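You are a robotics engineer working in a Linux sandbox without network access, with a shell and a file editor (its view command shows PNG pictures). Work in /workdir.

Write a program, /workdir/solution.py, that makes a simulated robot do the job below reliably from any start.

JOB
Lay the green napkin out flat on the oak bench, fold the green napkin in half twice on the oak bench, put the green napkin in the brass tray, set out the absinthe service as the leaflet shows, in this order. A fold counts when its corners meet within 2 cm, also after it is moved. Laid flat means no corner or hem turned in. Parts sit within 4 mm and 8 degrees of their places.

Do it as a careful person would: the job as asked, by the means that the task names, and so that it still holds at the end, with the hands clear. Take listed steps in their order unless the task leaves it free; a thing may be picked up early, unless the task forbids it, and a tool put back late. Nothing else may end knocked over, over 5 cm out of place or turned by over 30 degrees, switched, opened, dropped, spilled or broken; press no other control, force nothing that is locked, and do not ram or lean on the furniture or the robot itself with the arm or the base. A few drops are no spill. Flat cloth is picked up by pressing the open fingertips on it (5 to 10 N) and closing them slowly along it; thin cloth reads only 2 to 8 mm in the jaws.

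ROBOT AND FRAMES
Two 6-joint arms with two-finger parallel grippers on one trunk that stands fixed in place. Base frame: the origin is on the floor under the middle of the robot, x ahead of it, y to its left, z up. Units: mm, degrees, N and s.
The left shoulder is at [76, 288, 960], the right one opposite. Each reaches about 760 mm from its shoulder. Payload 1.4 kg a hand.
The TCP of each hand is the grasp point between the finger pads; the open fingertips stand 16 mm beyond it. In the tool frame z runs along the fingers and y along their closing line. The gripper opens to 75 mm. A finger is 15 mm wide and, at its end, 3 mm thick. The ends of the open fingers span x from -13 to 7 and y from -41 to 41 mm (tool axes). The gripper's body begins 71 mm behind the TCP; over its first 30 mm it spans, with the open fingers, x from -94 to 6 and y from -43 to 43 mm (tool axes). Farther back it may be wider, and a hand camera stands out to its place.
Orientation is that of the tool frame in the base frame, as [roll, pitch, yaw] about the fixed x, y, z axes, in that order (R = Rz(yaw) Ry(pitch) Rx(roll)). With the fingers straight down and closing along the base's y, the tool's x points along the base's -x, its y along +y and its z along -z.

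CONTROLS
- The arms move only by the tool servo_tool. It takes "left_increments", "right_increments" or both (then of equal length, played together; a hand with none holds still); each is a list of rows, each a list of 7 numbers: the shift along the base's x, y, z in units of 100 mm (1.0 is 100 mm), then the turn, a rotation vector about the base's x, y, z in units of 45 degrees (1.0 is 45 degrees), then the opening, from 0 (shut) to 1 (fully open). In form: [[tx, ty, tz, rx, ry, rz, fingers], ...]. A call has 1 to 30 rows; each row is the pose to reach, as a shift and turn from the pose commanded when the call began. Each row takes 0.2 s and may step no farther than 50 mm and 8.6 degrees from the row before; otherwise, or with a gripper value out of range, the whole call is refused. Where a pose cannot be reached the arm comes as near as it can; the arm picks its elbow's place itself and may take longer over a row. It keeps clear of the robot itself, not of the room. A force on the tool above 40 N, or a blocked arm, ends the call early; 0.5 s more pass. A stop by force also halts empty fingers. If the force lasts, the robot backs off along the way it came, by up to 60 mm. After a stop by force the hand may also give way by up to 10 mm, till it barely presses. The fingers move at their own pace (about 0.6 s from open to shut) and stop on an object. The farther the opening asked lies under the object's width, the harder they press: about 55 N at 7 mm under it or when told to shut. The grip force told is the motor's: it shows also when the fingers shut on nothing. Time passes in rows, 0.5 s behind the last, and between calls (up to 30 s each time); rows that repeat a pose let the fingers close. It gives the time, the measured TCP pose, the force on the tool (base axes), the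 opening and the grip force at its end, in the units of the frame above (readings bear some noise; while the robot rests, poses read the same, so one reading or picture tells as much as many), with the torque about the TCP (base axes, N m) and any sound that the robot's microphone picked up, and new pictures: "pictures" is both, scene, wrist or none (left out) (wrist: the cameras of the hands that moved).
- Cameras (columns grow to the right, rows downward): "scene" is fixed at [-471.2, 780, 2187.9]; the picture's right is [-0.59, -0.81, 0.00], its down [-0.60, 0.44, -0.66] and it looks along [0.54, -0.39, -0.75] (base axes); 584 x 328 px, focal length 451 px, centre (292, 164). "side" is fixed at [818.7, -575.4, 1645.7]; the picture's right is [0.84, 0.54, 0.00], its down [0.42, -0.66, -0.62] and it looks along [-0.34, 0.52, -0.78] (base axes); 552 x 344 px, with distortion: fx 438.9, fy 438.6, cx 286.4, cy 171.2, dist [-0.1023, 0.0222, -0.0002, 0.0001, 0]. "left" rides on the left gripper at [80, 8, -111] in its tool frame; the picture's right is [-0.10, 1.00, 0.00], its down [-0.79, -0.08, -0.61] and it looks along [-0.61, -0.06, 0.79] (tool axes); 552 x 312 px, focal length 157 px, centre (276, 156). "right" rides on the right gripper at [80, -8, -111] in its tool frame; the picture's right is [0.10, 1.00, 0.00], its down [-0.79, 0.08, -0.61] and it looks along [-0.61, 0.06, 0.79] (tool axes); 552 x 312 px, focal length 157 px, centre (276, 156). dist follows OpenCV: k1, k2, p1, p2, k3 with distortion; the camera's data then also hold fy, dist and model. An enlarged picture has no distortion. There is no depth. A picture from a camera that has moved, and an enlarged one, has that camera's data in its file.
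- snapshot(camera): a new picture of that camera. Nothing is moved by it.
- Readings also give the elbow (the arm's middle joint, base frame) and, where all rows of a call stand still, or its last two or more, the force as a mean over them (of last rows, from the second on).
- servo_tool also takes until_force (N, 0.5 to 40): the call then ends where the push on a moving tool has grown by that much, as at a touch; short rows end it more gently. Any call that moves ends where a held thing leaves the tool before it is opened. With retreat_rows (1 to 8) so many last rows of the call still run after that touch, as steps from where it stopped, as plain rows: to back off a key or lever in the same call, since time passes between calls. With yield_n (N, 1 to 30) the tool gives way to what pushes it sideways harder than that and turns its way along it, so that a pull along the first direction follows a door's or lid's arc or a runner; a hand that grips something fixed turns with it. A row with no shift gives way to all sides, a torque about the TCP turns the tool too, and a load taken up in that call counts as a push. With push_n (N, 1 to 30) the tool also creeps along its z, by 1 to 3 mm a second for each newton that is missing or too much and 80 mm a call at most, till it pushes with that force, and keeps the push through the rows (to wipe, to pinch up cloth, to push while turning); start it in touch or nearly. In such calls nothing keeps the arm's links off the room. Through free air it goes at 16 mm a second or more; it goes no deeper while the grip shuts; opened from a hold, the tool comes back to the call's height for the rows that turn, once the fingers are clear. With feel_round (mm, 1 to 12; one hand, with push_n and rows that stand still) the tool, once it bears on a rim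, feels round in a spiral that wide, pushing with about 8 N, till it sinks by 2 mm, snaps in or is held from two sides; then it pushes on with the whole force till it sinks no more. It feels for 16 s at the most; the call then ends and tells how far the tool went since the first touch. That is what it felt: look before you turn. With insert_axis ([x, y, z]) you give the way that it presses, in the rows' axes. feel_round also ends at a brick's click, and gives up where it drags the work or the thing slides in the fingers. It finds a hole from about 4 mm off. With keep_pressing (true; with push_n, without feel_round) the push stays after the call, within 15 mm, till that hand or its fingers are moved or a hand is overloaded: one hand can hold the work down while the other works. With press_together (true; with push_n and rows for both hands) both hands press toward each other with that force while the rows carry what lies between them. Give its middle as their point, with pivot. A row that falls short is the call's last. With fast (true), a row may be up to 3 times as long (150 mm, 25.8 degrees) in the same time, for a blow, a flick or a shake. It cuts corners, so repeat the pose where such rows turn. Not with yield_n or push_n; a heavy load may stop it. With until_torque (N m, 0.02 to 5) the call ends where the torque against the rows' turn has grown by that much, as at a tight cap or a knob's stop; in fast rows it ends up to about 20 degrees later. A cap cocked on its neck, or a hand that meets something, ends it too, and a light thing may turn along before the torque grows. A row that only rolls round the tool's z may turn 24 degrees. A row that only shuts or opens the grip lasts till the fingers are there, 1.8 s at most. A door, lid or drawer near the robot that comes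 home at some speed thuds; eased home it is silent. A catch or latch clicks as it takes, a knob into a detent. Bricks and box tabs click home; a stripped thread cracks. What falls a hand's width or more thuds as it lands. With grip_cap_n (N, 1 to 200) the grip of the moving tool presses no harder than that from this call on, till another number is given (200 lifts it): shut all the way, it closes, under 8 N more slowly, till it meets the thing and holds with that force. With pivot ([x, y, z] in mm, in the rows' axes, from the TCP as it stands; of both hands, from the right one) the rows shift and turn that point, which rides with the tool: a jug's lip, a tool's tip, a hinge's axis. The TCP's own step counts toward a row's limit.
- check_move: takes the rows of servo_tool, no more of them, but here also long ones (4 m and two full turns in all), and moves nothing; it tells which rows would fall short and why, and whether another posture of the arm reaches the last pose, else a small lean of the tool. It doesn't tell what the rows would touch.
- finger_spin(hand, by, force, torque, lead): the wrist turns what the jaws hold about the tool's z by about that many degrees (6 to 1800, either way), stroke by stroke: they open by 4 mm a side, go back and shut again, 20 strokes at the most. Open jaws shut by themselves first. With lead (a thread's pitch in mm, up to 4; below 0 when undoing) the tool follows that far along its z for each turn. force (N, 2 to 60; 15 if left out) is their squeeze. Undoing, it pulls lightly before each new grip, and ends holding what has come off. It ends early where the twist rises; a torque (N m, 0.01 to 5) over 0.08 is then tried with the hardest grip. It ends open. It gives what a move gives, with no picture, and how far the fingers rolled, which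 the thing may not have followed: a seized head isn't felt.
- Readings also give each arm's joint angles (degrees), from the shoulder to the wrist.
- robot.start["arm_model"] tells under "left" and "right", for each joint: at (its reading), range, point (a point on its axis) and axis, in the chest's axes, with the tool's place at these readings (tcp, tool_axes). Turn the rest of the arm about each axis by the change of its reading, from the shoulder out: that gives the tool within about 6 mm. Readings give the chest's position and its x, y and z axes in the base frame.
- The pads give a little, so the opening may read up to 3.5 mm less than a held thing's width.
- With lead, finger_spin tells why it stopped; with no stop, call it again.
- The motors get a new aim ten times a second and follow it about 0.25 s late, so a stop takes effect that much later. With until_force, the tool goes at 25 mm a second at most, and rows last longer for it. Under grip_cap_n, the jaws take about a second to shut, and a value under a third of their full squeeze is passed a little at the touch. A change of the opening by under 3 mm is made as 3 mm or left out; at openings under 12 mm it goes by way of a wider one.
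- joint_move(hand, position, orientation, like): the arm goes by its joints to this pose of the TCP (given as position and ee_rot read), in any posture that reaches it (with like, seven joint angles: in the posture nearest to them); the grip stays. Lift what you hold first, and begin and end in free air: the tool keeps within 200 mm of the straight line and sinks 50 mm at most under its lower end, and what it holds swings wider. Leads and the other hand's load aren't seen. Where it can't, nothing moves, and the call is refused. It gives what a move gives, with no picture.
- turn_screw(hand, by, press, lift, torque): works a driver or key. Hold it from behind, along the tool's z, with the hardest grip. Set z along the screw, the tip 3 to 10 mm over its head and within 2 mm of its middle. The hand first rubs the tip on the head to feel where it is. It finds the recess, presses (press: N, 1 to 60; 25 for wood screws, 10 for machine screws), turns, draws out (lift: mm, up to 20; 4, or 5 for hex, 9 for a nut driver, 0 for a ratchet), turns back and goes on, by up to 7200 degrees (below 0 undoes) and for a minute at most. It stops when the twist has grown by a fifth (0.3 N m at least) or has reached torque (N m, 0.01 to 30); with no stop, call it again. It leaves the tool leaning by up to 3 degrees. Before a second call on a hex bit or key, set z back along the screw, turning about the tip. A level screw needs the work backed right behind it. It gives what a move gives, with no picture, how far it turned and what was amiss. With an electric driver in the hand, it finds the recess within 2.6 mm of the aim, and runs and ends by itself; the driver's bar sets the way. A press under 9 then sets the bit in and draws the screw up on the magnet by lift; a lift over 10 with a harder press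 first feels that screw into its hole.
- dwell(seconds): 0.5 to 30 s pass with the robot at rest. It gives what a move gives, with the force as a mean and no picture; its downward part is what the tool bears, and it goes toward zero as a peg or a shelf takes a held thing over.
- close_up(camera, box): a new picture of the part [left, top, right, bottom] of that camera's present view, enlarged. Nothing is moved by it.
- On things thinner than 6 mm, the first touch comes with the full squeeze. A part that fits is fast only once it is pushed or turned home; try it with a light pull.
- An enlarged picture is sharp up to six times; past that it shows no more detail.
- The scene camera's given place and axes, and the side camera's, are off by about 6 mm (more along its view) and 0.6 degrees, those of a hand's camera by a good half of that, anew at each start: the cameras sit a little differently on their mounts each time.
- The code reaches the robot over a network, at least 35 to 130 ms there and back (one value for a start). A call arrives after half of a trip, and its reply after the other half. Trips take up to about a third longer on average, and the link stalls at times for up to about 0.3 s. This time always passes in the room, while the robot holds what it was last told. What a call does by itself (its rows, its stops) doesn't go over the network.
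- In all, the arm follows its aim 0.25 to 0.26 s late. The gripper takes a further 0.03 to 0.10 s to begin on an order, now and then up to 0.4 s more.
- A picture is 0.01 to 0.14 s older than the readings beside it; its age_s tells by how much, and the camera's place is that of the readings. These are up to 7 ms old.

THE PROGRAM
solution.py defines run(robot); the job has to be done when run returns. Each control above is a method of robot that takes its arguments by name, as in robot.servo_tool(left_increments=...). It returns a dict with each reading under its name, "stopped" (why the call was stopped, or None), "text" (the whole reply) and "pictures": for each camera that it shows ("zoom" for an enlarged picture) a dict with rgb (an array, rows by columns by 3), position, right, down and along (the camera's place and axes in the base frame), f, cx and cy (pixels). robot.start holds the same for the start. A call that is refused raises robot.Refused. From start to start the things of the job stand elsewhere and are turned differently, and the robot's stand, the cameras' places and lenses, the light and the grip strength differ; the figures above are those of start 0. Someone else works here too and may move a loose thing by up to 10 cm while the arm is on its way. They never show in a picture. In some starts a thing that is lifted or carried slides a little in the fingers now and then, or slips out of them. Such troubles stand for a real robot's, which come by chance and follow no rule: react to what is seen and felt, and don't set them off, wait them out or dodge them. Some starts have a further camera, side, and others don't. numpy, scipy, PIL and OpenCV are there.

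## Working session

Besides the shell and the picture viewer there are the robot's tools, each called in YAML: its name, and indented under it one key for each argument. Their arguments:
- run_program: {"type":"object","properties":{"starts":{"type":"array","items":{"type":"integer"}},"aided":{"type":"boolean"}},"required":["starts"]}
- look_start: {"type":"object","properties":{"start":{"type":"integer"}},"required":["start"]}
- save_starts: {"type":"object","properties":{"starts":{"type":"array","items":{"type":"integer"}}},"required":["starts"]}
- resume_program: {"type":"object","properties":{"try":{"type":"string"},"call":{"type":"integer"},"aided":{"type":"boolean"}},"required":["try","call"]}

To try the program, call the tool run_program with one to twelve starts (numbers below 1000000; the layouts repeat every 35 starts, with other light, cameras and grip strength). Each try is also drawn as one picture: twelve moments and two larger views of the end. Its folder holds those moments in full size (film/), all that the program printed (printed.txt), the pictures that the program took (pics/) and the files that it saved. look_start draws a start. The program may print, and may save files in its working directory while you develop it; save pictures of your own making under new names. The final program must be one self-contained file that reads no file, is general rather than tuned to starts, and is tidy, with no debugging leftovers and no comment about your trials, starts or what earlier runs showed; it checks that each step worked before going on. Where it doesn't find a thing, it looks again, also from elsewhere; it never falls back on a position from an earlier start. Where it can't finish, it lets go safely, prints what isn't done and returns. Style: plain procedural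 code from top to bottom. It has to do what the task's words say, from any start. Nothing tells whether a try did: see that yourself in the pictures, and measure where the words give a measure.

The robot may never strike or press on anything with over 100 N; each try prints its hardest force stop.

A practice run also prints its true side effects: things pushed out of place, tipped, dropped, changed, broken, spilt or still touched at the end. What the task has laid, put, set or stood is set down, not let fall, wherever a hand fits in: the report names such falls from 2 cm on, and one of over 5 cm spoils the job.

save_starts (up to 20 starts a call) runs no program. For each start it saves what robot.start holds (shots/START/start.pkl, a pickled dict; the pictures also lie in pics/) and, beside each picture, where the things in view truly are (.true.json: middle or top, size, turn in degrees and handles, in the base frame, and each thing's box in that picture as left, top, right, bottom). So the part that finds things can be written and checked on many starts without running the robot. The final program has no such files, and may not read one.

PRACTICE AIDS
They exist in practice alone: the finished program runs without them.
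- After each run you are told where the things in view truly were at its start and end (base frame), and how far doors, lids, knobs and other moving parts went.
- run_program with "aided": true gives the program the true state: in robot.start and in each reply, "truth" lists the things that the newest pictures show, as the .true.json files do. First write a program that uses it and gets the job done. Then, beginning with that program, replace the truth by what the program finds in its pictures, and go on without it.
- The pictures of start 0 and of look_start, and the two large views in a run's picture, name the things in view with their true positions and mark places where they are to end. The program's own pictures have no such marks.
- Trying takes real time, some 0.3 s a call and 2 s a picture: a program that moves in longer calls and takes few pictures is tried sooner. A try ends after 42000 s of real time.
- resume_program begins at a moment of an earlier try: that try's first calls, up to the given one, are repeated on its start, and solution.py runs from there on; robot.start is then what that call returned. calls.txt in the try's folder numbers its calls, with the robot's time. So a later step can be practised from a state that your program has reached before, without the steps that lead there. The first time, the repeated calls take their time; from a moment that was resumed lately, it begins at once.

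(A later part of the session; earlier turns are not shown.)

```bash
cd /workdir/dev; cat src/00_head.py src/10_arm.py
```

```text
"""Spreads and folds the napkin, puts it in the tray and sets out the absinthe service.

Lengths are in mm, angles in degrees, places in the base frame.
"""
import cv2
import numpy as np
from scipy import ndimage
from scipy.optimize import least_squares
from scipy.spatial.distance import cdist
from scipy.spatial.transform import Rotation

X, Y, Z = np.eye(3)
BENCH = 735.0
ARM = {}
JOB = {}


class Unfinished(Exception):
    """A step that could not be brought to its end."""


# ---------------------------------------------------------------- geometry

def unit(v):
    v = np.asarray(v, float)
    return v / np.maximum(np.linalg.norm(v, axis=-1, keepdims=True), 1e-12)


def length(v):
    return np.linalg.norm(v, axis=-1)


def turn(vector):
    """The rotation matrix of a rotation vector in degrees."""
    return Rotation.from_rotvec(np.radians(vector)).as_matrix()


def turn_of(matrix):
    return np.degrees(Rotation.from_matrix(matrix).as_rotvec())


def heading(v):
    return np.degrees(np.arctan2(v[1], v[0]))


def along(angle):
    angle = np.radians(angle)
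    return np.stack([np.cos(angle), np.sin(angle), np.zeros_like(angle)], -1)


def wrap(angle, period=360):
    return (angle + period / 2) % period - period / 2


def at_height(point, z):
    return np.array([point[0], point[1], z], float)


def pointing(yaw=0.0, lean=0.0, lean_to=None):
    """Tool axes: fingers down and closing across `yaw`, their tips leant out towards `lean_to`."""
    axis = along((yaw if lean_to is None else lean_to) - 90)
    return turn(axis * lean) @ turn(Z * yaw) @ np.diag([-1.0, 1.0, -1.0])


# ---------------------------------------------------------------- arm model

SIDE = {"left": 1.0, "right": -1.0}
SHOULDER = {hand: np.array([60.0, 300.0 * side, 960.0]) for hand, side in SIDE.items()}
UPPER_ARM, FOREARM, FOREARM_BEND, WRIST = 264.0, 252.2, 13.76, 74.0
HAND = np.array([44.0, 0.0, 166.3])
RANGE = np.array([[-148, 173], [-88, 118], [22, 175], [-88, 88], [2, 178], [-118, 118]], float)
SAG = np.array([0, 0.02, 0.04, 0.17, 0.3, 0])
BACKLASH = np.array([0.14, 0.1, 0.0, 0.12, 0.04, 0.08])
DRAG = np.array([1.0, 0.3, 0.3, 0.06, 0.08, 0.1])
STIFFNESS = np.radians([80, 80, 80, 10, 10, 10])
FULL_OPENING = 75.0


def other_hand(hand):
    return "left" if hand == "right" else "right"


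def link_angles(q):
    return np.radians([q[..., 1], q[..., 1] + q[..., 2] - FOREARM_BEND, q[..., 1] + q[..., 2] + q[..., 3]])


def forward(hand, q):
    """Place and axes of the tool for one set of joint angles, or for many."""
    side, q = SIDE[hand], np.asarray(q, float)
    yaw = np.radians(-side * q[..., 0])
    upper, fore, wrist = link_angles(q)
    out = 20 + UPPER_ARM * np.sin(upper) + FOREARM * np.sin(fore) + WRIST * np.sin(wrist)
    up = UPPER_ARM * np.cos(upper) + FOREARM * np.cos(fore) + WRIST * np.cos(wrist)
    axes = Rotation.from_euler("ZYX", np.stack([yaw, wrist, np.radians(side * (90 - q[..., 4]))], -1)).as_matrix()
    axes = axes @ turn(-side * q[..., 5:] * Z)
    return SHOULDER[hand] + np.stack([out * np.cos(yaw), out * np.sin(yaw), up], -1) + axes @ HAND, axes


def joints(hand, place, axes):
    """The joint angles for a tool pose; out of reach, those of the stretched arm."""
    side = SIDE[hand]
    wrist = place - axes @ HAND - SHOULDER[hand]
    yaw = heading(wrist)
    x, _, z = (turn(Z * -yaw) @ axes).T
    pitch = np.arctan2(z[0], z[2]) % (2 * np.pi)
    out, up = length(wrist[:2]) - 20 - WRIST * np.sin(pitch), wrist[2] - WRIST * np.cos(pitch)
    bend = np.arccos(np.clip((out ** 2 + up ** 2 - UPPER_ARM ** 2 - FOREARM ** 2) / (2 * UPPER_ARM * FOREARM), -1, 1))
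    shoulder = np.degrees(np.arctan2(out, up) - np.arctan2(FOREARM * np.sin(bend), UPPER_ARM + FOREARM * np.cos(bend)))
    elbow = np.degrees(bend) + FOREARM_BEND
    normal = np.array([np.cos(pitch), 0, -np.sin(pitch)])
    return np.array([-side * yaw, shoulder, elbow, np.degrees(pitch) - shoulder - elbow,
                     90 + side * np.degrees(np.arcsin(np.clip(z[1], -1, 1))),
                     side * np.degrees(np.arctan2(x @ np.cross(normal, z), x @ normal))])


def leeway(hand, place, axes):
    """How many degrees the tightest joint has left at this pose; below 0 it is out of reach."""
    q = joints(hand, place, axes) - ARM[hand]["offset"]
    return min((q - RANGE[:, 0]).min(), (RANGE[:, 1] - q).min())


def weight_on_joints(hand, q):
    """The torques (N m) that the arm's own weight puts on its joints."""
    upper, fore, wrist = np.sin(link_angles(q))
    tilt = np.radians(q[4] - 90)
    on_wrist = wrist * (1.05 + 0.62 * np.cos(tilt)) + 0.07 * np.cos(link_angles(q)[2]) * np.cos(np.radians(q[5]))
    on_elbow = on_wrist + 5.44 * fore
    return np.array([0, on_elbow + 8.93 * upper, on_elbow, on_wrist, -0.62 * np.sin(tilt) * -np.cos(link_angles(q)[2]), 0])


def push_on_joints(hand, q):
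    """The torques (N m) that the motors need for the force that the tool is to exert."""
    return ARM[hand]["push"] @ slopes(hand, q)[:3] * np.degrees(0.001)


def slack(hand, q, way):
    """How far the links stand from their motors by sag and backlash, after moving that way."""
    weight = weight_on_joints(hand, q) - push_on_joints(hand, q)
    return SAG * weight + BACKLASH * np.tanh((weight - DRAG * way) / (0.6 * DRAG))


def friction(hand, q):
    """How far each motor's order has to lead it, to move it backward and to move it forward."""
    usual = np.array([0.42, 0.35 + 0.11 * abs(weight_on_joints(hand, q)[1]), 0.95, 0.8, 0.8, 0.75])
    return ARM[hand]["friction"] * [-usual, usual]


# ---------------------------------------------------------------- moving

def read_pose(hand, reply):
    return np.array(reply[hand + "_position"]), Rotation.from_euler("xyz", reply[hand + "_ee_rot"], degrees=True).as_matrix()


def slopes(hand, q):
    """The tool's shift and turn for a degree of each joint."""
    (place, axes), (places, all_axes) = forward(hand, q), forward(hand, q + 0.01 * np.eye(6))
    return np.c_[places - place, turn_of(all_axes @ axes.T)].T / 0.01


def read_joints(hand, reply):
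    """The motors' angles, from their own readings and the reading of the tool's pose together."""
    q = np.delete(reply[hand + "_joint angles"], 2)
    (place, axes), (read_place, read_axes) = forward(hand, q), read_pose(hand, reply)
    noise = np.array([0.12] * 3 + [0.04] * 3)
    table = slopes(hand, q) / noise[:, None]
    return q + np.linalg.solve(table.T @ table + np.eye(6) / 0.035 ** 2, table.T @ (np.r_[read_place - place, turn_of(read_axes @ axes.T)] / noise))


def take_readings(reply):
    JOB["reply"] = reply
    for hand, arm in ARM.items():
        q = read_joints(hand, reply)
        step = q - arm["motors"]
        arm["way"] = np.clip(arm["way"] + np.where(abs(step) > 0.06, step, 0) / 0.16, -1, 1)
        arm["motors"], arm["opening"] = q, reply[hand + "_opening"]
    return reply


def wake(robot):
    """Sets up what is known of the arms before they have moved."""
    JOB.clear()
    JOB["robot"] = robot
    for hand in SIDE:
        model, camera = robot.start["arm_model"][hand], robot.start["pictures"][hand]
        axes = turn(turn_of(np.array(model["tool_axes"]).T))
        place = np.array(model["tcp"]) + robot.start["chest position"]
        q = read_joints(hand, robot.start)
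        ARM[hand] = dict(motors=q, order=q, way=np.zeros(6), offset=np.zeros(6), aim=(place, axes), push=np.zeros(3), friction=np.ones((2, 6)),
                         grip=robot.start[hand + "_opening"], mount_error=np.zeros(6), lens=(camera["f"], np.array(camera["rgb"].shape[1::-1])),
                         mount=(axes.T @ (camera["position"] - place), axes.T @ camera_axes(camera)))
    take_readings(robot.start)


def true_joints(hand):
    arm = ARM[hand]
    return arm["motors"] + arm["offset"] + slack(hand, arm["motors"], arm["way"])


def tool(hand):
    """Where the tool truly is."""
    return forward(hand, true_joints(hand))


def send(orders, grips, rest=3, **options):
    """Plays joint orders with their openings, for one hand or both, and rests so many rows. Returns the last reply."""
    robot, count = JOB["robot"], max(len(order) for order in orders.values()) + rest
    orders = {hand: np.array([ARM[hand]["order"], *order] + [order[-1]] * (count - len(order))) for hand, order in orders.items()}
    grips = {hand: np.array([ARM[hand]["grip"], *grip] + [grip[-1]] * (count - len(grip))) for hand, grip in grips.items()}
    parts = np.ones(count)
    limit = 2.9 if options.get("fast") else 0.96
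    for hand, order in orders.items():
        places, axes = forward(hand, order)
        parts = np.max([parts, length(np.diff(places, axis=0)) / 50 / limit,
                        length(turn_of(axes[1:] @ axes[:-1].transpose(0, 2, 1))) / 8.6 / limit], axis=0)
    times = np.concatenate([k + np.arange(1, n + 1) / n for k, n in enumerate(np.ceil(parts).astype(int))])
    for first in range(0, len(times), 30):
        rows = {}
        for hand, arm in ((hand, ARM[hand]) for hand in orders):
            table = np.c_[orders[hand], grips[hand]]
            table = np.stack([np.interp(times[first:first + 30], np.arange(count + 1), column) for column in table.T], 1)
            (place, axes), (places, all_axes) = forward(hand, arm["order"]), forward(hand, table[:, :6])
            rows[hand + "_increments"] = np.c_[(places - place) / 100, turn_of(all_axes @ axes.T) / 45,
                                               np.clip(table[:, 6] / FULL_OPENING, 0, 1)].tolist()
            arm["order"], arm["grip"] = table[-1, :6], table[-1, 6]
        reply = take_readings(robot.servo_tool(**rows, **options))
        if reply["stopped"] or "out of reach" in reply["text"]:
            for hand in orders:
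                ARM[hand].update(order=ARM[hand]["motors"], aim=tool(hand), push=np.zeros(3))
            reply["stopped"] = reply["stopped"] or "out of reach"
            break
    return reply


def lead_of(hand):
    """By how much each motor's order lies ahead of it against the friction."""
    arm = ARM[hand]
    return arm["order"] - arm["motors"] - push_on_joints(hand, arm["motors"]) / STIFFNESS


def orders_for(hand, path, push=None):
    """The motor orders that take the links along a path of true joint angles, leading the friction.

    The force that the tool exerts changes evenly to `push` on the way.
    """
    arm = ARM[hand]
    last, lead, way = true_joints(hand), lead_of(hand), arm["way"]
    orders = []
    for q, arm["push"] in zip(path, np.linspace(arm["push"], arm["push"] if push is None else push, len(path) + 1)[1:]):
        moves = abs(q - last) > 0.07
        way = np.where(moves, np.sign(q - last), way)
        lead = np.clip(np.where(moves, 9 * way, lead), *friction(hand, q))
        last = np.where(moves, q, last)
        order = q - arm["offset"] - slack(hand, q, way) + lead + push_on_joints(hand, q) / STIFFNESS
        orders.append(np.clip(order, RANGE[:, 0] - [0, 0, 4, 0, 0, 0], RANGE[:, 1] - 1))
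    return orders


def line(start, end, step, count=None):
    """Poses along a straight line, the start left out."""
    spin = turn_of(end[1] @ start[1].T)
    count = count or max(1, int(np.ceil(max(length(end[0] - start[0]) / step, length(spin) / min(7.0, step / 3)))))
    return [(start[0] + (end[0] - start[0]) * k, turn(spin * k) @ start[1]) for k in np.arange(1, count + 1) / count]


def drive(paths, grip=None, push=None, free=True, **options):
    """Takes each hand through its true joint angles, one set a row, easing into the last.

    A move that ends in free air tells how much friction the joints have.
    """
    starts = {hand: true_joints(hand) for hand in paths}
    paths = {hand: np.array([starts[hand], *path]) for hand, path in paths.items()}
    paths = {hand: [*path[1:-1], *(path[-1] - np.outer([0.45, 0.15, 0], path[-1] - path[-2]))] for hand, path in paths.items()}
    reply = send({hand: orders_for(hand, path, push) for hand, path in paths.items()},
                 {hand: [ARM[hand]["grip"] if grip is None else grip] * len(path) for hand, path in paths.items()}, **options)
    for hand, path in paths.items():
        travel = path[-1] - [starts[hand], *path][-5:][0]
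        if free and not reply["stopped"]:
            share = np.where([travel < -0.7, travel > 0.7], np.clip(lead_of(hand) / friction(hand, path[-1]), 0.6, 1.5), 1)
            ARM[hand]["friction"] = np.clip(ARM[hand]["friction"] * share ** 0.4, 0.45, 1.9)
    return reply


def follow(paths, grip=None, **options):
    """Takes each hand through its list of true tool poses, one a row."""
    for hand, path in paths.items():
        ARM[hand]["aim"] = path[-1]
    return drive({hand: [joints(hand, *pose) for pose in path] for hand, path in paths.items()}, grip, **options)


def move(hand, *stops, step=35, grip=None, **options):
    """Straight lines through stops, each a place or a (place, axes) pair."""
    path = [ARM[hand]["aim"]]
    for stop in stops:
        path += line(path[-1], stop if isinstance(stop, tuple) else (np.asarray(stop, float), path[-1][1]), step)
    return follow({hand: path[1:]}, grip, **options)


def settle(hand, within=1.0, tries=4):
    """Brings the joints that stuck short of the aim up to it anew, from above. Returns the miss."""
    goal = joints(hand, *ARM[hand]["aim"])
    for _ in range(tries):
        q = true_joints(hand)
        effect = slopes(hand, q) * (goal - q) * np.array([1, 1, 1, 1.2, 1.2, 1.2])[:, None]
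        if length(effect.sum(1)) < within:
            break
        stuck = length(effect.T) > min(0.45 * within, 0.9 * length(effect.T).max())
        end = np.where(stuck, goal, q)
        back = end - stuck * np.where([0, 1, 1, 1, 0, 0], [0, 1, 1, -1, 0, 0], np.sign(goal - q))
        drive({hand: [back, back, back, (back + end) / 2, end]})
    return length(tool(hand)[0] - ARM[hand]["aim"][0])


def set_fingers(hands, opening, rows=1, **options):
    """Opens or shuts the fingers over so many rows while the arms keep their orders."""
    hands = [hands] if isinstance(hands, str) else hands
    return send({hand: [ARM[hand]["order"]] * rows for hand in hands},
                {hand: list(np.linspace(ARM[hand]["grip"], opening, rows + 1)[1:]) for hand in hands}, **options)


# Balls, each a middle in the tool's axes and a radius, that cover the hand but for its fingertips.
HAND_BALLS = np.array([[-44, 0, -235, 84], [-44, 0, -166, 62], [-44, 0, -112, 42], [30, 0, -135, 22], [85, 0, -118, 30]]
                      + [[x, y, z, radius] for y in (-30, 30) for x, z, radius in ((-78, -87, 22), (-44, -87, 24), (-10, -87, 22), (-55, -55, 18),
                                                                                  (-20, -50, 24), (-12, -20, 18))], float)


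def balls(hand, place, axes):
    """Balls that cover the hand and the forearm."""
    q = joints(hand, place, axes)
    upper, fore, _ = link_angles(q)
    out = along(-SIDE[hand] * q[0])
    elbow = SHOULDER[hand] + (20 + UPPER_ARM * np.sin(upper)) * out + UPPER_ARM * np.cos(upper) * Z
    forearm = elbow + np.outer(np.linspace(0, FOREARM, 5), np.sin(fore) * out + np.cos(fore) * Z)
    return np.r_[np.c_[place + HAND_BALLS[:, :3] @ axes.T, HAND_BALLS[:, 3]], np.c_[forearm, np.full(5, 60)]]


def clearance(poses, posts=None):
    """The least room that the arms have, from each other, the trunk, the bench and these posts (x, y, radius, top)."""
    parts = [balls(hand, *pose) for hand, pose in poses.items()]
    every = np.concatenate(parts)
    posts = JOB.get("posts", []) if posts is None else posts
    room = min((length(np.maximum(every[:, [0, 2]] - (135, 823), 0)) - 75).min(), (every[:, 2] - every[:, 3]).min() - BENCH)
    if len(posts):
        posts = np.array(posts)
        gaps = np.maximum([cdist(every[:, :2], posts[:, :2]) - posts[:, 2], every[:, 2:3] - posts[:, 3]], 0)
        room = min(room, (np.hypot(*gaps) - every[:, 3:]).min())
    if len(parts) == 2:
        room = min(room, (cdist(parts[0][:, :3], parts[1][:, :3]) - parts[0][:, 3:] - parts[1][:, 3]).min())
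    return room
```

```bash
cd /workdir/dev; cat src/15_plan.py src/20_cam.py
```

```text
# ---------------------------------------------------------------- finding ways

def strain(hand, place, axes, alone=False):
    """What it costs to hold this pose: nothing in an easy posture with room all round."""
    poses = {hand: (place, axes)} if alone else {hand: (place, axes), other_hand(hand): ARM[other_hand(hand)]["aim"]}
    return 3 * max(0, 54 - joints(hand, place, axes)[2]) + 20 * max(0, 5 - leeway(hand, place, axes)) + 4 * max(0, 5 - clearance(poses))


def resting(hand):
    """A pose out of the other arm's way."""
    return np.array([330.0, 330 * SIDE[hand], 1010]), pointing(0, 14)


def reaching(hand, place, yaw):
    """Downward tool axes that close across `yaw` as far as the wrist turns, leant out just enough for an easy posture."""
    out = heading(place - SHOULDER[hand])
    for lean in range(0, 85, 2):
        axes = pointing(out + np.clip(wrap(yaw - out), -108, 108), lean, out)
        q = joints(hand, place, axes)
        if q[2] > 55 + max(0, 20 - lean) / 2 and q[3] < 80:
            break
    return axes


def yaw_of(hand, pose=None):
    q = joints(hand, *(pose or ARM[hand]["aim"]))
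    return -SIDE[hand] * (q[0] - q[5])


def raised(hand, pose, height):
    place = at_height(pose[0], max(height, pose[0][2]))
    return place, pose[1] if strain(hand, place, pose[1], alone=True) == 0 else reaching(hand, place, yaw_of(hand, pose))


def arc(hand, start, end, shares):
    """Poses on the joint-wise way between two poses, the tool kept as high as the lower of them."""
    first, last = joints(hand, *start), joints(hand, *end)
    places, axes = forward(hand, first + np.outer(shares, last - first))
    places[:, 2] = np.maximum(places[:, 2], min(start[0][2], end[0][2]))
    return list(zip(places, axes))


def swing(goals, grip=None, **options):
    """Takes the hands together, joint-wise, to their poses."""
    count = 1
    for hand, goal in goals.items():
        places, axes = map(np.array, zip(*arc(hand, ARM[hand]["aim"], goal, np.linspace(0, 1, 9))))
        count = max(count, 1 + int(8 * max(length(np.diff(places, axis=0)).max() / 42,
                                           length(turn_of(axes[1:] @ axes[:-1].transpose(0, 2, 1))).max() / 7.6)))
    return follow({hand: arc(hand, ARM[hand]["aim"], goal, np.arange(1, count + 1) / count) for hand, goal in goals.items()}, grip, **options)


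def room_on_way(legs):
    """The least clearance on a row of swings."""
    poses, room = {hand: ARM[hand]["aim"] for hand in SIDE}, np.inf
    for leg in legs:
        ways = [arc(hand, poses[hand], leg.get(hand, poses[hand]), np.linspace(0.08, 1, 12)) for hand in SIDE]
        room = min(room, *(clearance(dict(zip(SIDE, pair))) for pair in zip(*ways)))
        poses.update(leg)
    return room


def travel(goals, grip=None):
    """Takes the hands to their poses by the first of some ways that keeps clear of everything."""
    now = {hand: ARM[hand]["aim"] for hand in SIDE}
    enough = min(15, clearance(now) - 2, clearance({**now, **goals}) - 2)
    up, over = ({hand: raised(hand, poses[hand], 950) for hand in goals} for poses in (now, goals))
    ways = [[goals], [up, goals], [over, goals], [up, over, goals]]
    for hand in goals:
        ways += [[up, {hand: resting(hand)}, over, goals], [up, {hand: over[hand]}, over, goals]]
    ways.append([up, {hand: resting(hand) for hand in goals}, over, goals])
    best = None
    for legs in ways:
        room = room_on_way(legs)
        if best is None or room > best[0]:
            best = room, legs
        if room >= enough:
            break
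    print('   travel', len(best[1]), round(best[0])) if len(best[1]) > 1 or best[0] < 0 else None
    for leg in best[1]:
        reply = swing(leg, grip)
    return reply


def glide(poses, step=35, **options):
    """Takes the hands together along straight lines to their poses."""
    count = max(len(line(ARM[hand]["aim"], pose, step)) for hand, pose in poses.items())
    return follow({hand: line(ARM[hand]["aim"], pose, step, count) for hand, pose in poses.items()}, **options)


def shift(ways, step=35, **options):
    return glide({hand: (ARM[hand]["aim"][0] + way, ARM[hand]["aim"][1]) for hand, way in ways.items()}, step, **options)


def raise_by(hands, height, step=35, **options):
    return shift({hand: height * Z for hand in hands}, step, **options)


def viewpoint(hand, target, bearing, slant, distance, alone=False):
    """The easiest pose from which a hand's camera sees the target from that side, clear of its fingers, and its cost."""
    ray = -(np.sin(np.radians(slant)) * along(bearing) + np.cos(np.radians(slant)) * Z)
    base = turn(slant * along(bearing + 90)) @ pointing()
    best = None
    for roll in range(0, 360, 20):
        for ahead in (0, 10):
            axes = turn(roll * ray) @ base @ turn(ahead * Y)
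            pose = target - distance * ray - axes @ ARM[hand]["mount"][0], axes
            cost = strain(hand, *pose, alone) + length(joints(hand, *pose) - joints(hand, *ARM[hand]["aim"])) / 30
            if best is None or cost < best[1]:
                best = pose, cost
    return best


def stand_back(*hands, grip=FULL_OPENING):
    travel({hand: resting(hand) for hand in hands}, grip)


def inspect(hand, points, count=3, slant=25, distance=300, first=None):
    """Enlarged pictures of these points from sides that lie as far apart as the arm can reach."""
    target = (np.min(points, axis=0) + np.max(points, axis=0)) / 2
    home = heading(SHOULDER[hand] - target) if first is None else first
    options = {side: viewpoint(hand, target, home + side, slant, distance) for side in range(-100, 101, 25)}
    limit = max(30, sorted(cost for _, cost in options.values())[count - 1])
    sides = [side for side, (_, cost) in options.items() if cost <= limit]
    views = []
    for k in np.linspace(0, len(sides) - 1, count).round().astype(int) if count > 1 else [np.argmin(np.abs(sides))]:
        travel({hand: options[sides[k]][0]}, FULL_OPENING)
        views.append(look(hand, points))
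    return views


def square_round(middle, half):
    return np.array([at_height(middle, BENCH) + (x, y, 0) for x in (-half, half) for y in (-half, half)])
# ---------------------------------------------------------------- cameras

def camera_axes(picture):
    return turn(turn_of(np.stack([picture["right"], picture["down"], picture["along"]], 1)))


def camera_pose(hand, q, mount_error):
    place, axes = forward(hand, q)
    shift, spin = ARM[hand]["mount"]
    return place + (axes @ (shift + mount_error[..., :3])[..., None])[..., 0], axes @ turn(mount_error[..., 3:]) @ spin


def view_of(hand, picture):
    """A picture of a hand's camera, taken at rest, with its true pose."""
    arm, other = ARM[hand], other_hand(hand)
    return update_view(dict(hand=hand, q=true_joints(hand) - arm["offset"], play=np.zeros(6), rgb=picture["rgb"], f=picture["f"],
                            opening=arm["opening"], centre=np.array([picture["cx"], picture["cy"]]) - 0.5, other=balls(other, *tool(other))))


def look(hand, points=None):
    """A picture from a hand, enlarged to just show these points if some are given."""
    robot = JOB["robot"]
    if points is None:
        return view_of(hand, robot.snapshot(camera=hand)["pictures"][hand])
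    f, size = ARM[hand]["lens"]
    place, axes = camera_pose(hand, true_joints(hand), ARM[hand]["mount_error"])
    pixels = project(dict(place=place, axes=axes, f=f, centre=size / 2), points)
    half = np.clip(np.ptp(pixels, axis=0) / 2, size / 12, size / 2)
    middle = np.clip((pixels.min(0) + pixels.max(0)) / 2, half, size - half)
    return view_of(hand, robot.close_up(camera=hand, box=[*(middle - half).tolist(), *(middle + half).tolist()])["pictures"]["zoom"])


def project(view, points):
    local = (np.asarray(points, float) - view["place"]) @ view["axes"]
    return view["centre"] + view["f"] * local[..., :2] / np.maximum(local[..., 2:], 1.0)


def rays(view, pixels):
    flat = (np.asarray(pixels, float) - view["centre"]) / view["f"]
    return unit(np.concatenate([flat, np.ones_like(flat[..., :1])], -1)) @ view["axes"].T


def on_level(view, pixels, z):
    """Where the rays of these pixels meet the level z."""
    ray = rays(view, pixels)
    return view["place"] + ray * (z - view["place"][2]) / np.minimum(ray[..., 2:], -1e-3)


def sample(image, pixels, outside=0):
    """The image's values at pixel places, of any shape."""
    flat = np.clip(pixels, -10, 4000).reshape(-1, 2).astype(np.float32)
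    padded = np.concatenate([flat, np.zeros((-len(flat) % 512, 2), np.float32)]).reshape(-1, 512, 2)
    values = cv2.remap(image, padded, None, cv2.INTER_LINEAR, borderValue=(outside,) * 4)
    return values.reshape(-1, *image.shape[2:])[:len(flat)].reshape(*pixels.shape[:-1], *image.shape[2:])


def hidden(view):
    """The mask of the pixels that the camera's own gripper or the other arm covers."""
    place, axes = view["tool"]
    mask = np.zeros(view["rgb"].shape[:2], np.uint8)
    half = view["opening"] / 2
    solids = [[(x, y, z) for x in (-96, 8) for y in (-50, 50) for z in (-60, -112)],
              [(x, y, z) for x in (-80, -8) for y in (-36, 36) for z in (-100, -160)]]
    for side in (-1, 1):
        solids.append([(x, side * (half + y), z) for xs, ys, z in (((-16, 10), (-3, 6), 19), ((-90, 8), (-3, 30), -55), ((-90, 8), (-3, 30), -72))
                       for x in xs for y in ys])
    for solid in solids:
        pixels = np.clip(project(view, place + np.array(solid, float) @ axes.T), -3000, 3000)
        cv2.fillConvexPoly(mask, cv2.convexHull(pixels.round().astype(np.int32)), 1)
    for ball in view.get("other", []):
        ray = ball[:3] - view["place"]
        if ray @ view["axes"][:, 2] > ball[3]:
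            rim = ball[:3] + 1.1 * ball[3] * unit(np.cross(ray, along(np.arange(0, 360, 30)) @ view["axes"].T))
            cv2.fillConvexPoly(mask, np.clip(project(view, rim), -3000, 3000).round().astype(np.int32), 1)
    return mask > 0


# ---------------------------------------------------------------- calibration

CALIBRATION_POSES = [(12, 24, 78, 78, 60, 31), (10, 2, 105, 62, 58, 25), (-7, -7, 97, 81, 58, -30), (10, 24, 87, 45, 60, -95),
                     (-9, -7, 83, 80, 60, -110), (28, -34, 108, 63, 89, -99), (42, -13, 132, 52, 118, -98), (30, 24, 82, 76, 115, -60),
                     (38, 3, 101, 60, 120, 29), (28, 40, 62, 70, 115, 45), (-15, 35, 70, 80, 60, 108), (9, -9, 125, 40, 70, 72)]


def level_grid(low, high, cell, z):
    """Points of a level, indexed [x, y]."""
    x, y = np.meshgrid(np.arange(low[0], high[0], cell), np.arange(low[1], high[1], cell), indexing="ij")
    return np.stack([x, y, np.full_like(x, z)], -1)


def seen(view, points):
    """Which of these points lie in the picture, and not behind the hand."""
    if "clear" not in view:
        view["clear"] = (~hidden(view)).astype(np.uint8) * 255
    return (sample(view["clear"], project(view, points)) > 250) & ((points - view["place"]) @ view["axes"][:, 2] > 10)


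def blur(image, sigma, weight=None):
    if weight is None:
        return cv2.GaussianBlur(image.astype(np.float32), (0, 0), sigma)
    total = np.maximum(blur(weight, sigma), 1e-4)
    if image.ndim == 3:
        weight, total = weight[..., None], total[..., None]
    return blur(image * weight, sigma) / total


def grain(view, grid):
    """The bench as seen from straight above with only its fine pattern left, and where that holds."""
    colour = sample(view["rgb"].astype(np.float32), project(view, grid))
    valid = seen(view, grid) & (length(grid - view["place"]) < 2.6 * (view["place"][2] - BENCH))
    light = np.log(colour.sum(2) + 30)
    fine = blur(light, 0.9, valid) - blur(light, 6, valid)
    return fine / np.sqrt(blur(fine ** 2, 8, valid) + 0.006 ** 2) * valid, ndimage.binary_erosion(valid, iterations=5)


def match_features(views, grid):
    """Points that two views share, found from far off: the views' numbers and the points in each."""
    sift, found, pairs = cv2.SIFT_create(nfeatures=1500, contrastThreshold=0.03, edgeThreshold=20), [], []
    for view in views:
        fine, valid = grain(view, grid)
        image = np.clip(128 + 45 * fine, 0, 255).astype(np.uint8)
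        points = list({point.pt: point for point in sift.detect(image, valid.astype(np.uint8)) if point.size > 3}.values())
        for point in points:
            point.angle = 0
        points, marks = sift.compute(image, points)
        found.append((sample(grid.astype(np.float32), np.array([point.pt for point in points])), np.sqrt(marks / marks.sum(1, keepdims=True)))
                     if len(points) > 1 else None)
    for i, j in zip(*np.triu_indices(len(views), 1)):
        if found[i] is None or found[j] is None:
            continue
        likeness = found[i][1] @ found[j][1].T * (cdist(found[i][0], found[j][0]) < 110)
        best = likeness.argmax(1)
        second, top = np.partition(likeness, -2, axis=1)[:, -2:].T
        good = (1 - top < 0.7 * (1 - second)) & (top > 0.85) & (likeness.argmax(0)[best] == np.arange(len(best)))
        one, other = found[i][0][good], found[j][0][best[good]]
        if len(one) >= 10:
            _, agree = cv2.estimateAffine2D(one[:, :2].copy(), other[:, :2].copy(), ransacReprojThreshold=5)
            if agree is not None and agree.sum() >= 8:
                pairs += [(i, j, *a, *b) for a, b in zip(one[agree[:, 0] > 0], other[agree[:, 0] > 0])]
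    return np.array(pairs).reshape(-1, 8)


def pose_equations(views, points, sightings, noise, relief):
    """The normal equations for small shifts and turns of the views, and how the points follow their solution.

    A sighting is a point's number, a view's number, the place at which it was seen and a 2 x 2 weight.
    Most points lie within `relief` of the bench.
    """
    point, shot, seen_at, weights = sightings
    place = np.array([view["place"] for view in views])[shot]

    def misses(change):
        ray, start = (seen_at - place) @ turn(change[3:]).T, place + change[:3]
        return np.einsum("nij,nj->ni", weights, (start + ray / ray[:, 2:] * (points[point, 2:] - start[:, 2:]) - points[point])[:, :2])

    miss, share = misses(np.zeros(6)), min(0.6, 60 / len(point) ** 0.5)
    trust = share * noise / (noise ** 2 + (miss ** 2).sum(1))[:, None, None]
    by_view = np.stack([(misses(change) - miss) / 0.01 for change in 0.01 * np.eye(6)] + [miss], 2) * trust
    slant = (seen_at - place)[:, :2] / (seen_at - place)[:, 2:]
    by_point = weights @ np.concatenate([np.tile(-np.eye(2), (len(point), 1, 1)), slant[:, :, None]], 2) * trust
    own, mixed = np.tile(1e-6 * np.eye(3), (len(points), 1, 1)), by_point.transpose(0, 2, 1) @ by_view
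    np.add.at(own, point, by_point.transpose(0, 2, 1) @ by_point)
    shared, normal = np.zeros((len(points), 3, 6 * len(views) + 1)), np.zeros((6 * len(views) + 1,) * 2)
    for k in range(len(views)):
        columns, mine = np.r_[6 * k:6 * k + 6, -1], shot == k
        normal[np.ix_(columns, columns)] += np.einsum("nij,nik->jk", by_view[mine], by_view[mine])
        shared[np.ix_(point[mine], range(3), columns)] += mixed[mine]
    height = points[:, 2] - BENCH
    pull = (share * relief / (relief ** 2 + height ** 2)) ** 2
    own[:, 2, 2] += pull
    shared[:, 2, -1] += pull * height
    following = np.linalg.inv(own) @ shared
    return (normal - shared.reshape(-1, len(normal)).T @ following.reshape(-1, len(normal)))[:-1], following, length(miss)


def fit_arms(views, points, sight, noise, relief):
    """One step of fitting joint offsets, camera mounts and the points to the sightings. Returns their misses."""
    normal, following, misses = pose_equations(views, points, sight, noise, relief)
    effect = np.zeros((6 * len(views), 24 + 6 * len(views)))
    for k, view in enumerate(views):
        arm, first = ARM[view["hand"]], 12 * list(SIDE).index(view["hand"])
        places, axes = camera_pose(view["hand"], view["q"] + view["play"] + arm["offset"] + 0.01 * np.eye(12, 6),
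                                   arm["mount_error"] + 0.01 * np.eye(12, 6, -6))
        slope = np.c_[places - view["place"], turn_of(axes @ view["axes"].T)].T / 0.01
        effect[6 * k:6 * k + 6, np.r_[first:first + 12, 24 + 6 * k:30 + 6 * k]] = np.c_[slope, slope[:, :6]]
    x = np.concatenate([np.r_[ARM[hand]["offset"], ARM[hand]["mount_error"]] for hand in SIDE] + [view["play"] for view in views])
    spread = np.r_[np.tile([1.0] * 3 + [2.0] * 3 + [3.0] * 3 + [0.25] * 3, 2), [0.05] * 6 * len(views)]
    step = -np.linalg.solve(effect.T @ normal[:, :-1] @ effect + np.diag(spread ** -2), effect.T @ normal[:, -1] + x / spread ** 2)
    points -= np.clip(following @ np.r_[effect @ step, 1], -4 * noise, 4 * noise)
    parts = (x + step).reshape(-1, 6)
    for k, hand in enumerate(SIDE):
        ARM[hand]["offset"], ARM[hand]["mount_error"] = parts[2 * k:2 * k + 2]
    for view, view["play"] in zip(views, parts[4:]):
        update_view(view)
    return misses


def match_patches(views, points, cell, size=17):
    """Sightings of the level patches round these points: where each view shows the pattern that they have in common."""
    square = level_grid([-cell * (size - 1) / 2] * 2, [cell * size / 2] * 2, cell, 0)
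    patches, valid = np.zeros((len(views), len(points), size, size), np.float32), np.zeros((len(views), len(points)), bool)
    for k, view in enumerate(views):
        near = length(points - view["place"]) < 2.3 * (view["place"][2] - BENCH)
        valid[k] = near & seen(view, points[:, None, None] + 1.3 * square[::size // 2, ::size // 2]).all((1, 2))
        light, coarse = np.log(view["rgb"].sum(2) + 30.0), cell * view["f"] / (view["place"][2] - BENCH)
        fine = blur(light, 0.5 * coarse) - blur(light, 3.5 * coarse, view["clear"] / 255)
        if valid[k].any():
            patches[k, valid[k]] = sample(fine, project(view, points[valid[k], None, None] + square))
    patches -= patches.mean((2, 3), keepdims=True)
    patches /= patches.std((2, 3), keepdims=True) + 0.002
    common = patches.sum(0) / np.maximum(valid.sum(0), 1)[:, None, None]
    shot, point = np.nonzero(valid & (valid.sum(0) > 3))
    own, others = patches[shot, point], common[point] + (common[point] - patches[shot, point]) / (valid.sum(0)[point, None, None] - 1)
    own_slope, slope = (np.stack(np.gradient(part, cell, axis=(1, 2)), 1).reshape(len(point), 2, -1) for part in (own, others))
    strength, axes = np.linalg.eigh((lambda m: m + m.transpose(0, 2, 1))(own_slope @ slope.transpose(0, 2, 1)) / 2 / size ** 2)
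    strength, change = np.maximum(strength, 1e-6), (common[point] - own).reshape(len(point), -1)
    shift = np.einsum("nij,nj->ni", axes, np.einsum("nji,njk,nk->ni", axes, slope, change) / size ** 2 / (strength + 0.002 / cell ** 2))
    left_over = (change - np.einsum("ni,nik->nk", shift, slope)).var(1)
    good = (left_over < 0.45) & (length(shift) < 2.5 * cell)
    weights = np.sqrt(strength / (strength + (0.1 * left_over[:, None] + 0.01) / cell ** 2))[:, :, None] * axes.transpose(0, 2, 1)
    return point[good], shot[good], (points[point] + np.c_[shift, 0 * point])[good], weights[good]


def fit_calibration(views):
    """Returns the share of the sightings of the bench that agree within a millimetre."""
    grid = level_grid((130, -520), (950, 760), 2.0, BENCH)
    for noises in ([30, 20, 12, 8, 5, 3, 3], [5, 3, 2]):
        pairs = match_features(views, grid)
        pairs = pairs[::1 + len(pairs) // 3000]
        if len(pairs) < 40:
            return 0
        points, shots = (pairs[:, 2:5] + pairs[:, 5:]) / 2, pairs[:, :2].T.ravel().astype(int)
        pixels = np.array([project(views[k], point) for k, point in zip(shots, np.r_[pairs[:, 2:5], pairs[:, 5:]])])
        for noise in noises:
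            seen_at = np.zeros((len(shots), 3))
            for k, view in enumerate(views):
                seen_at[shots == k] = on_level(view, pixels[shots == k], BENCH)
            fit_arms(views, points, (np.tile(np.arange(len(pairs)), 2), shots, seen_at, np.tile(np.eye(2), (len(shots), 1, 1))), noise, 20)
    points = grid[::15, ::15].reshape(-1, 3).copy()
    for cell in (4, 4, 3, 3, 2, 2, 2, 1.5, 1.5, 1.5):
        misses = fit_arms(views, points, match_patches(views, points, cell), cell / 3, cell / 2)
    return (misses < 1).mean()


def update_view(view):
    """Gives a view the pose that the present calibration tells."""
    arm = ARM[view["hand"]]
    q = view["q"] + view["play"] + arm["offset"]
    view["tool"], (view["place"], view["axes"]) = forward(view["hand"], q), camera_pose(view["hand"], q, arm["mount_error"])
    return view


def calibrate():
    """Looks round with both hands and finds how their true poses differ from the readings."""
    views = []
    for right, left in zip(CALIBRATION_POSES, np.roll(CALIBRATION_POSES, -6, axis=0)):
        swing({"right": forward("right", right), "left": forward("left", left)}, grip=FULL_OPENING)
        views += [look(hand) for hand in SIDE]
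    fit = fit_calibration(views)
    for hand in SIDE:
        ARM[hand]["aim"] = tool(hand)
    return views, fit
```

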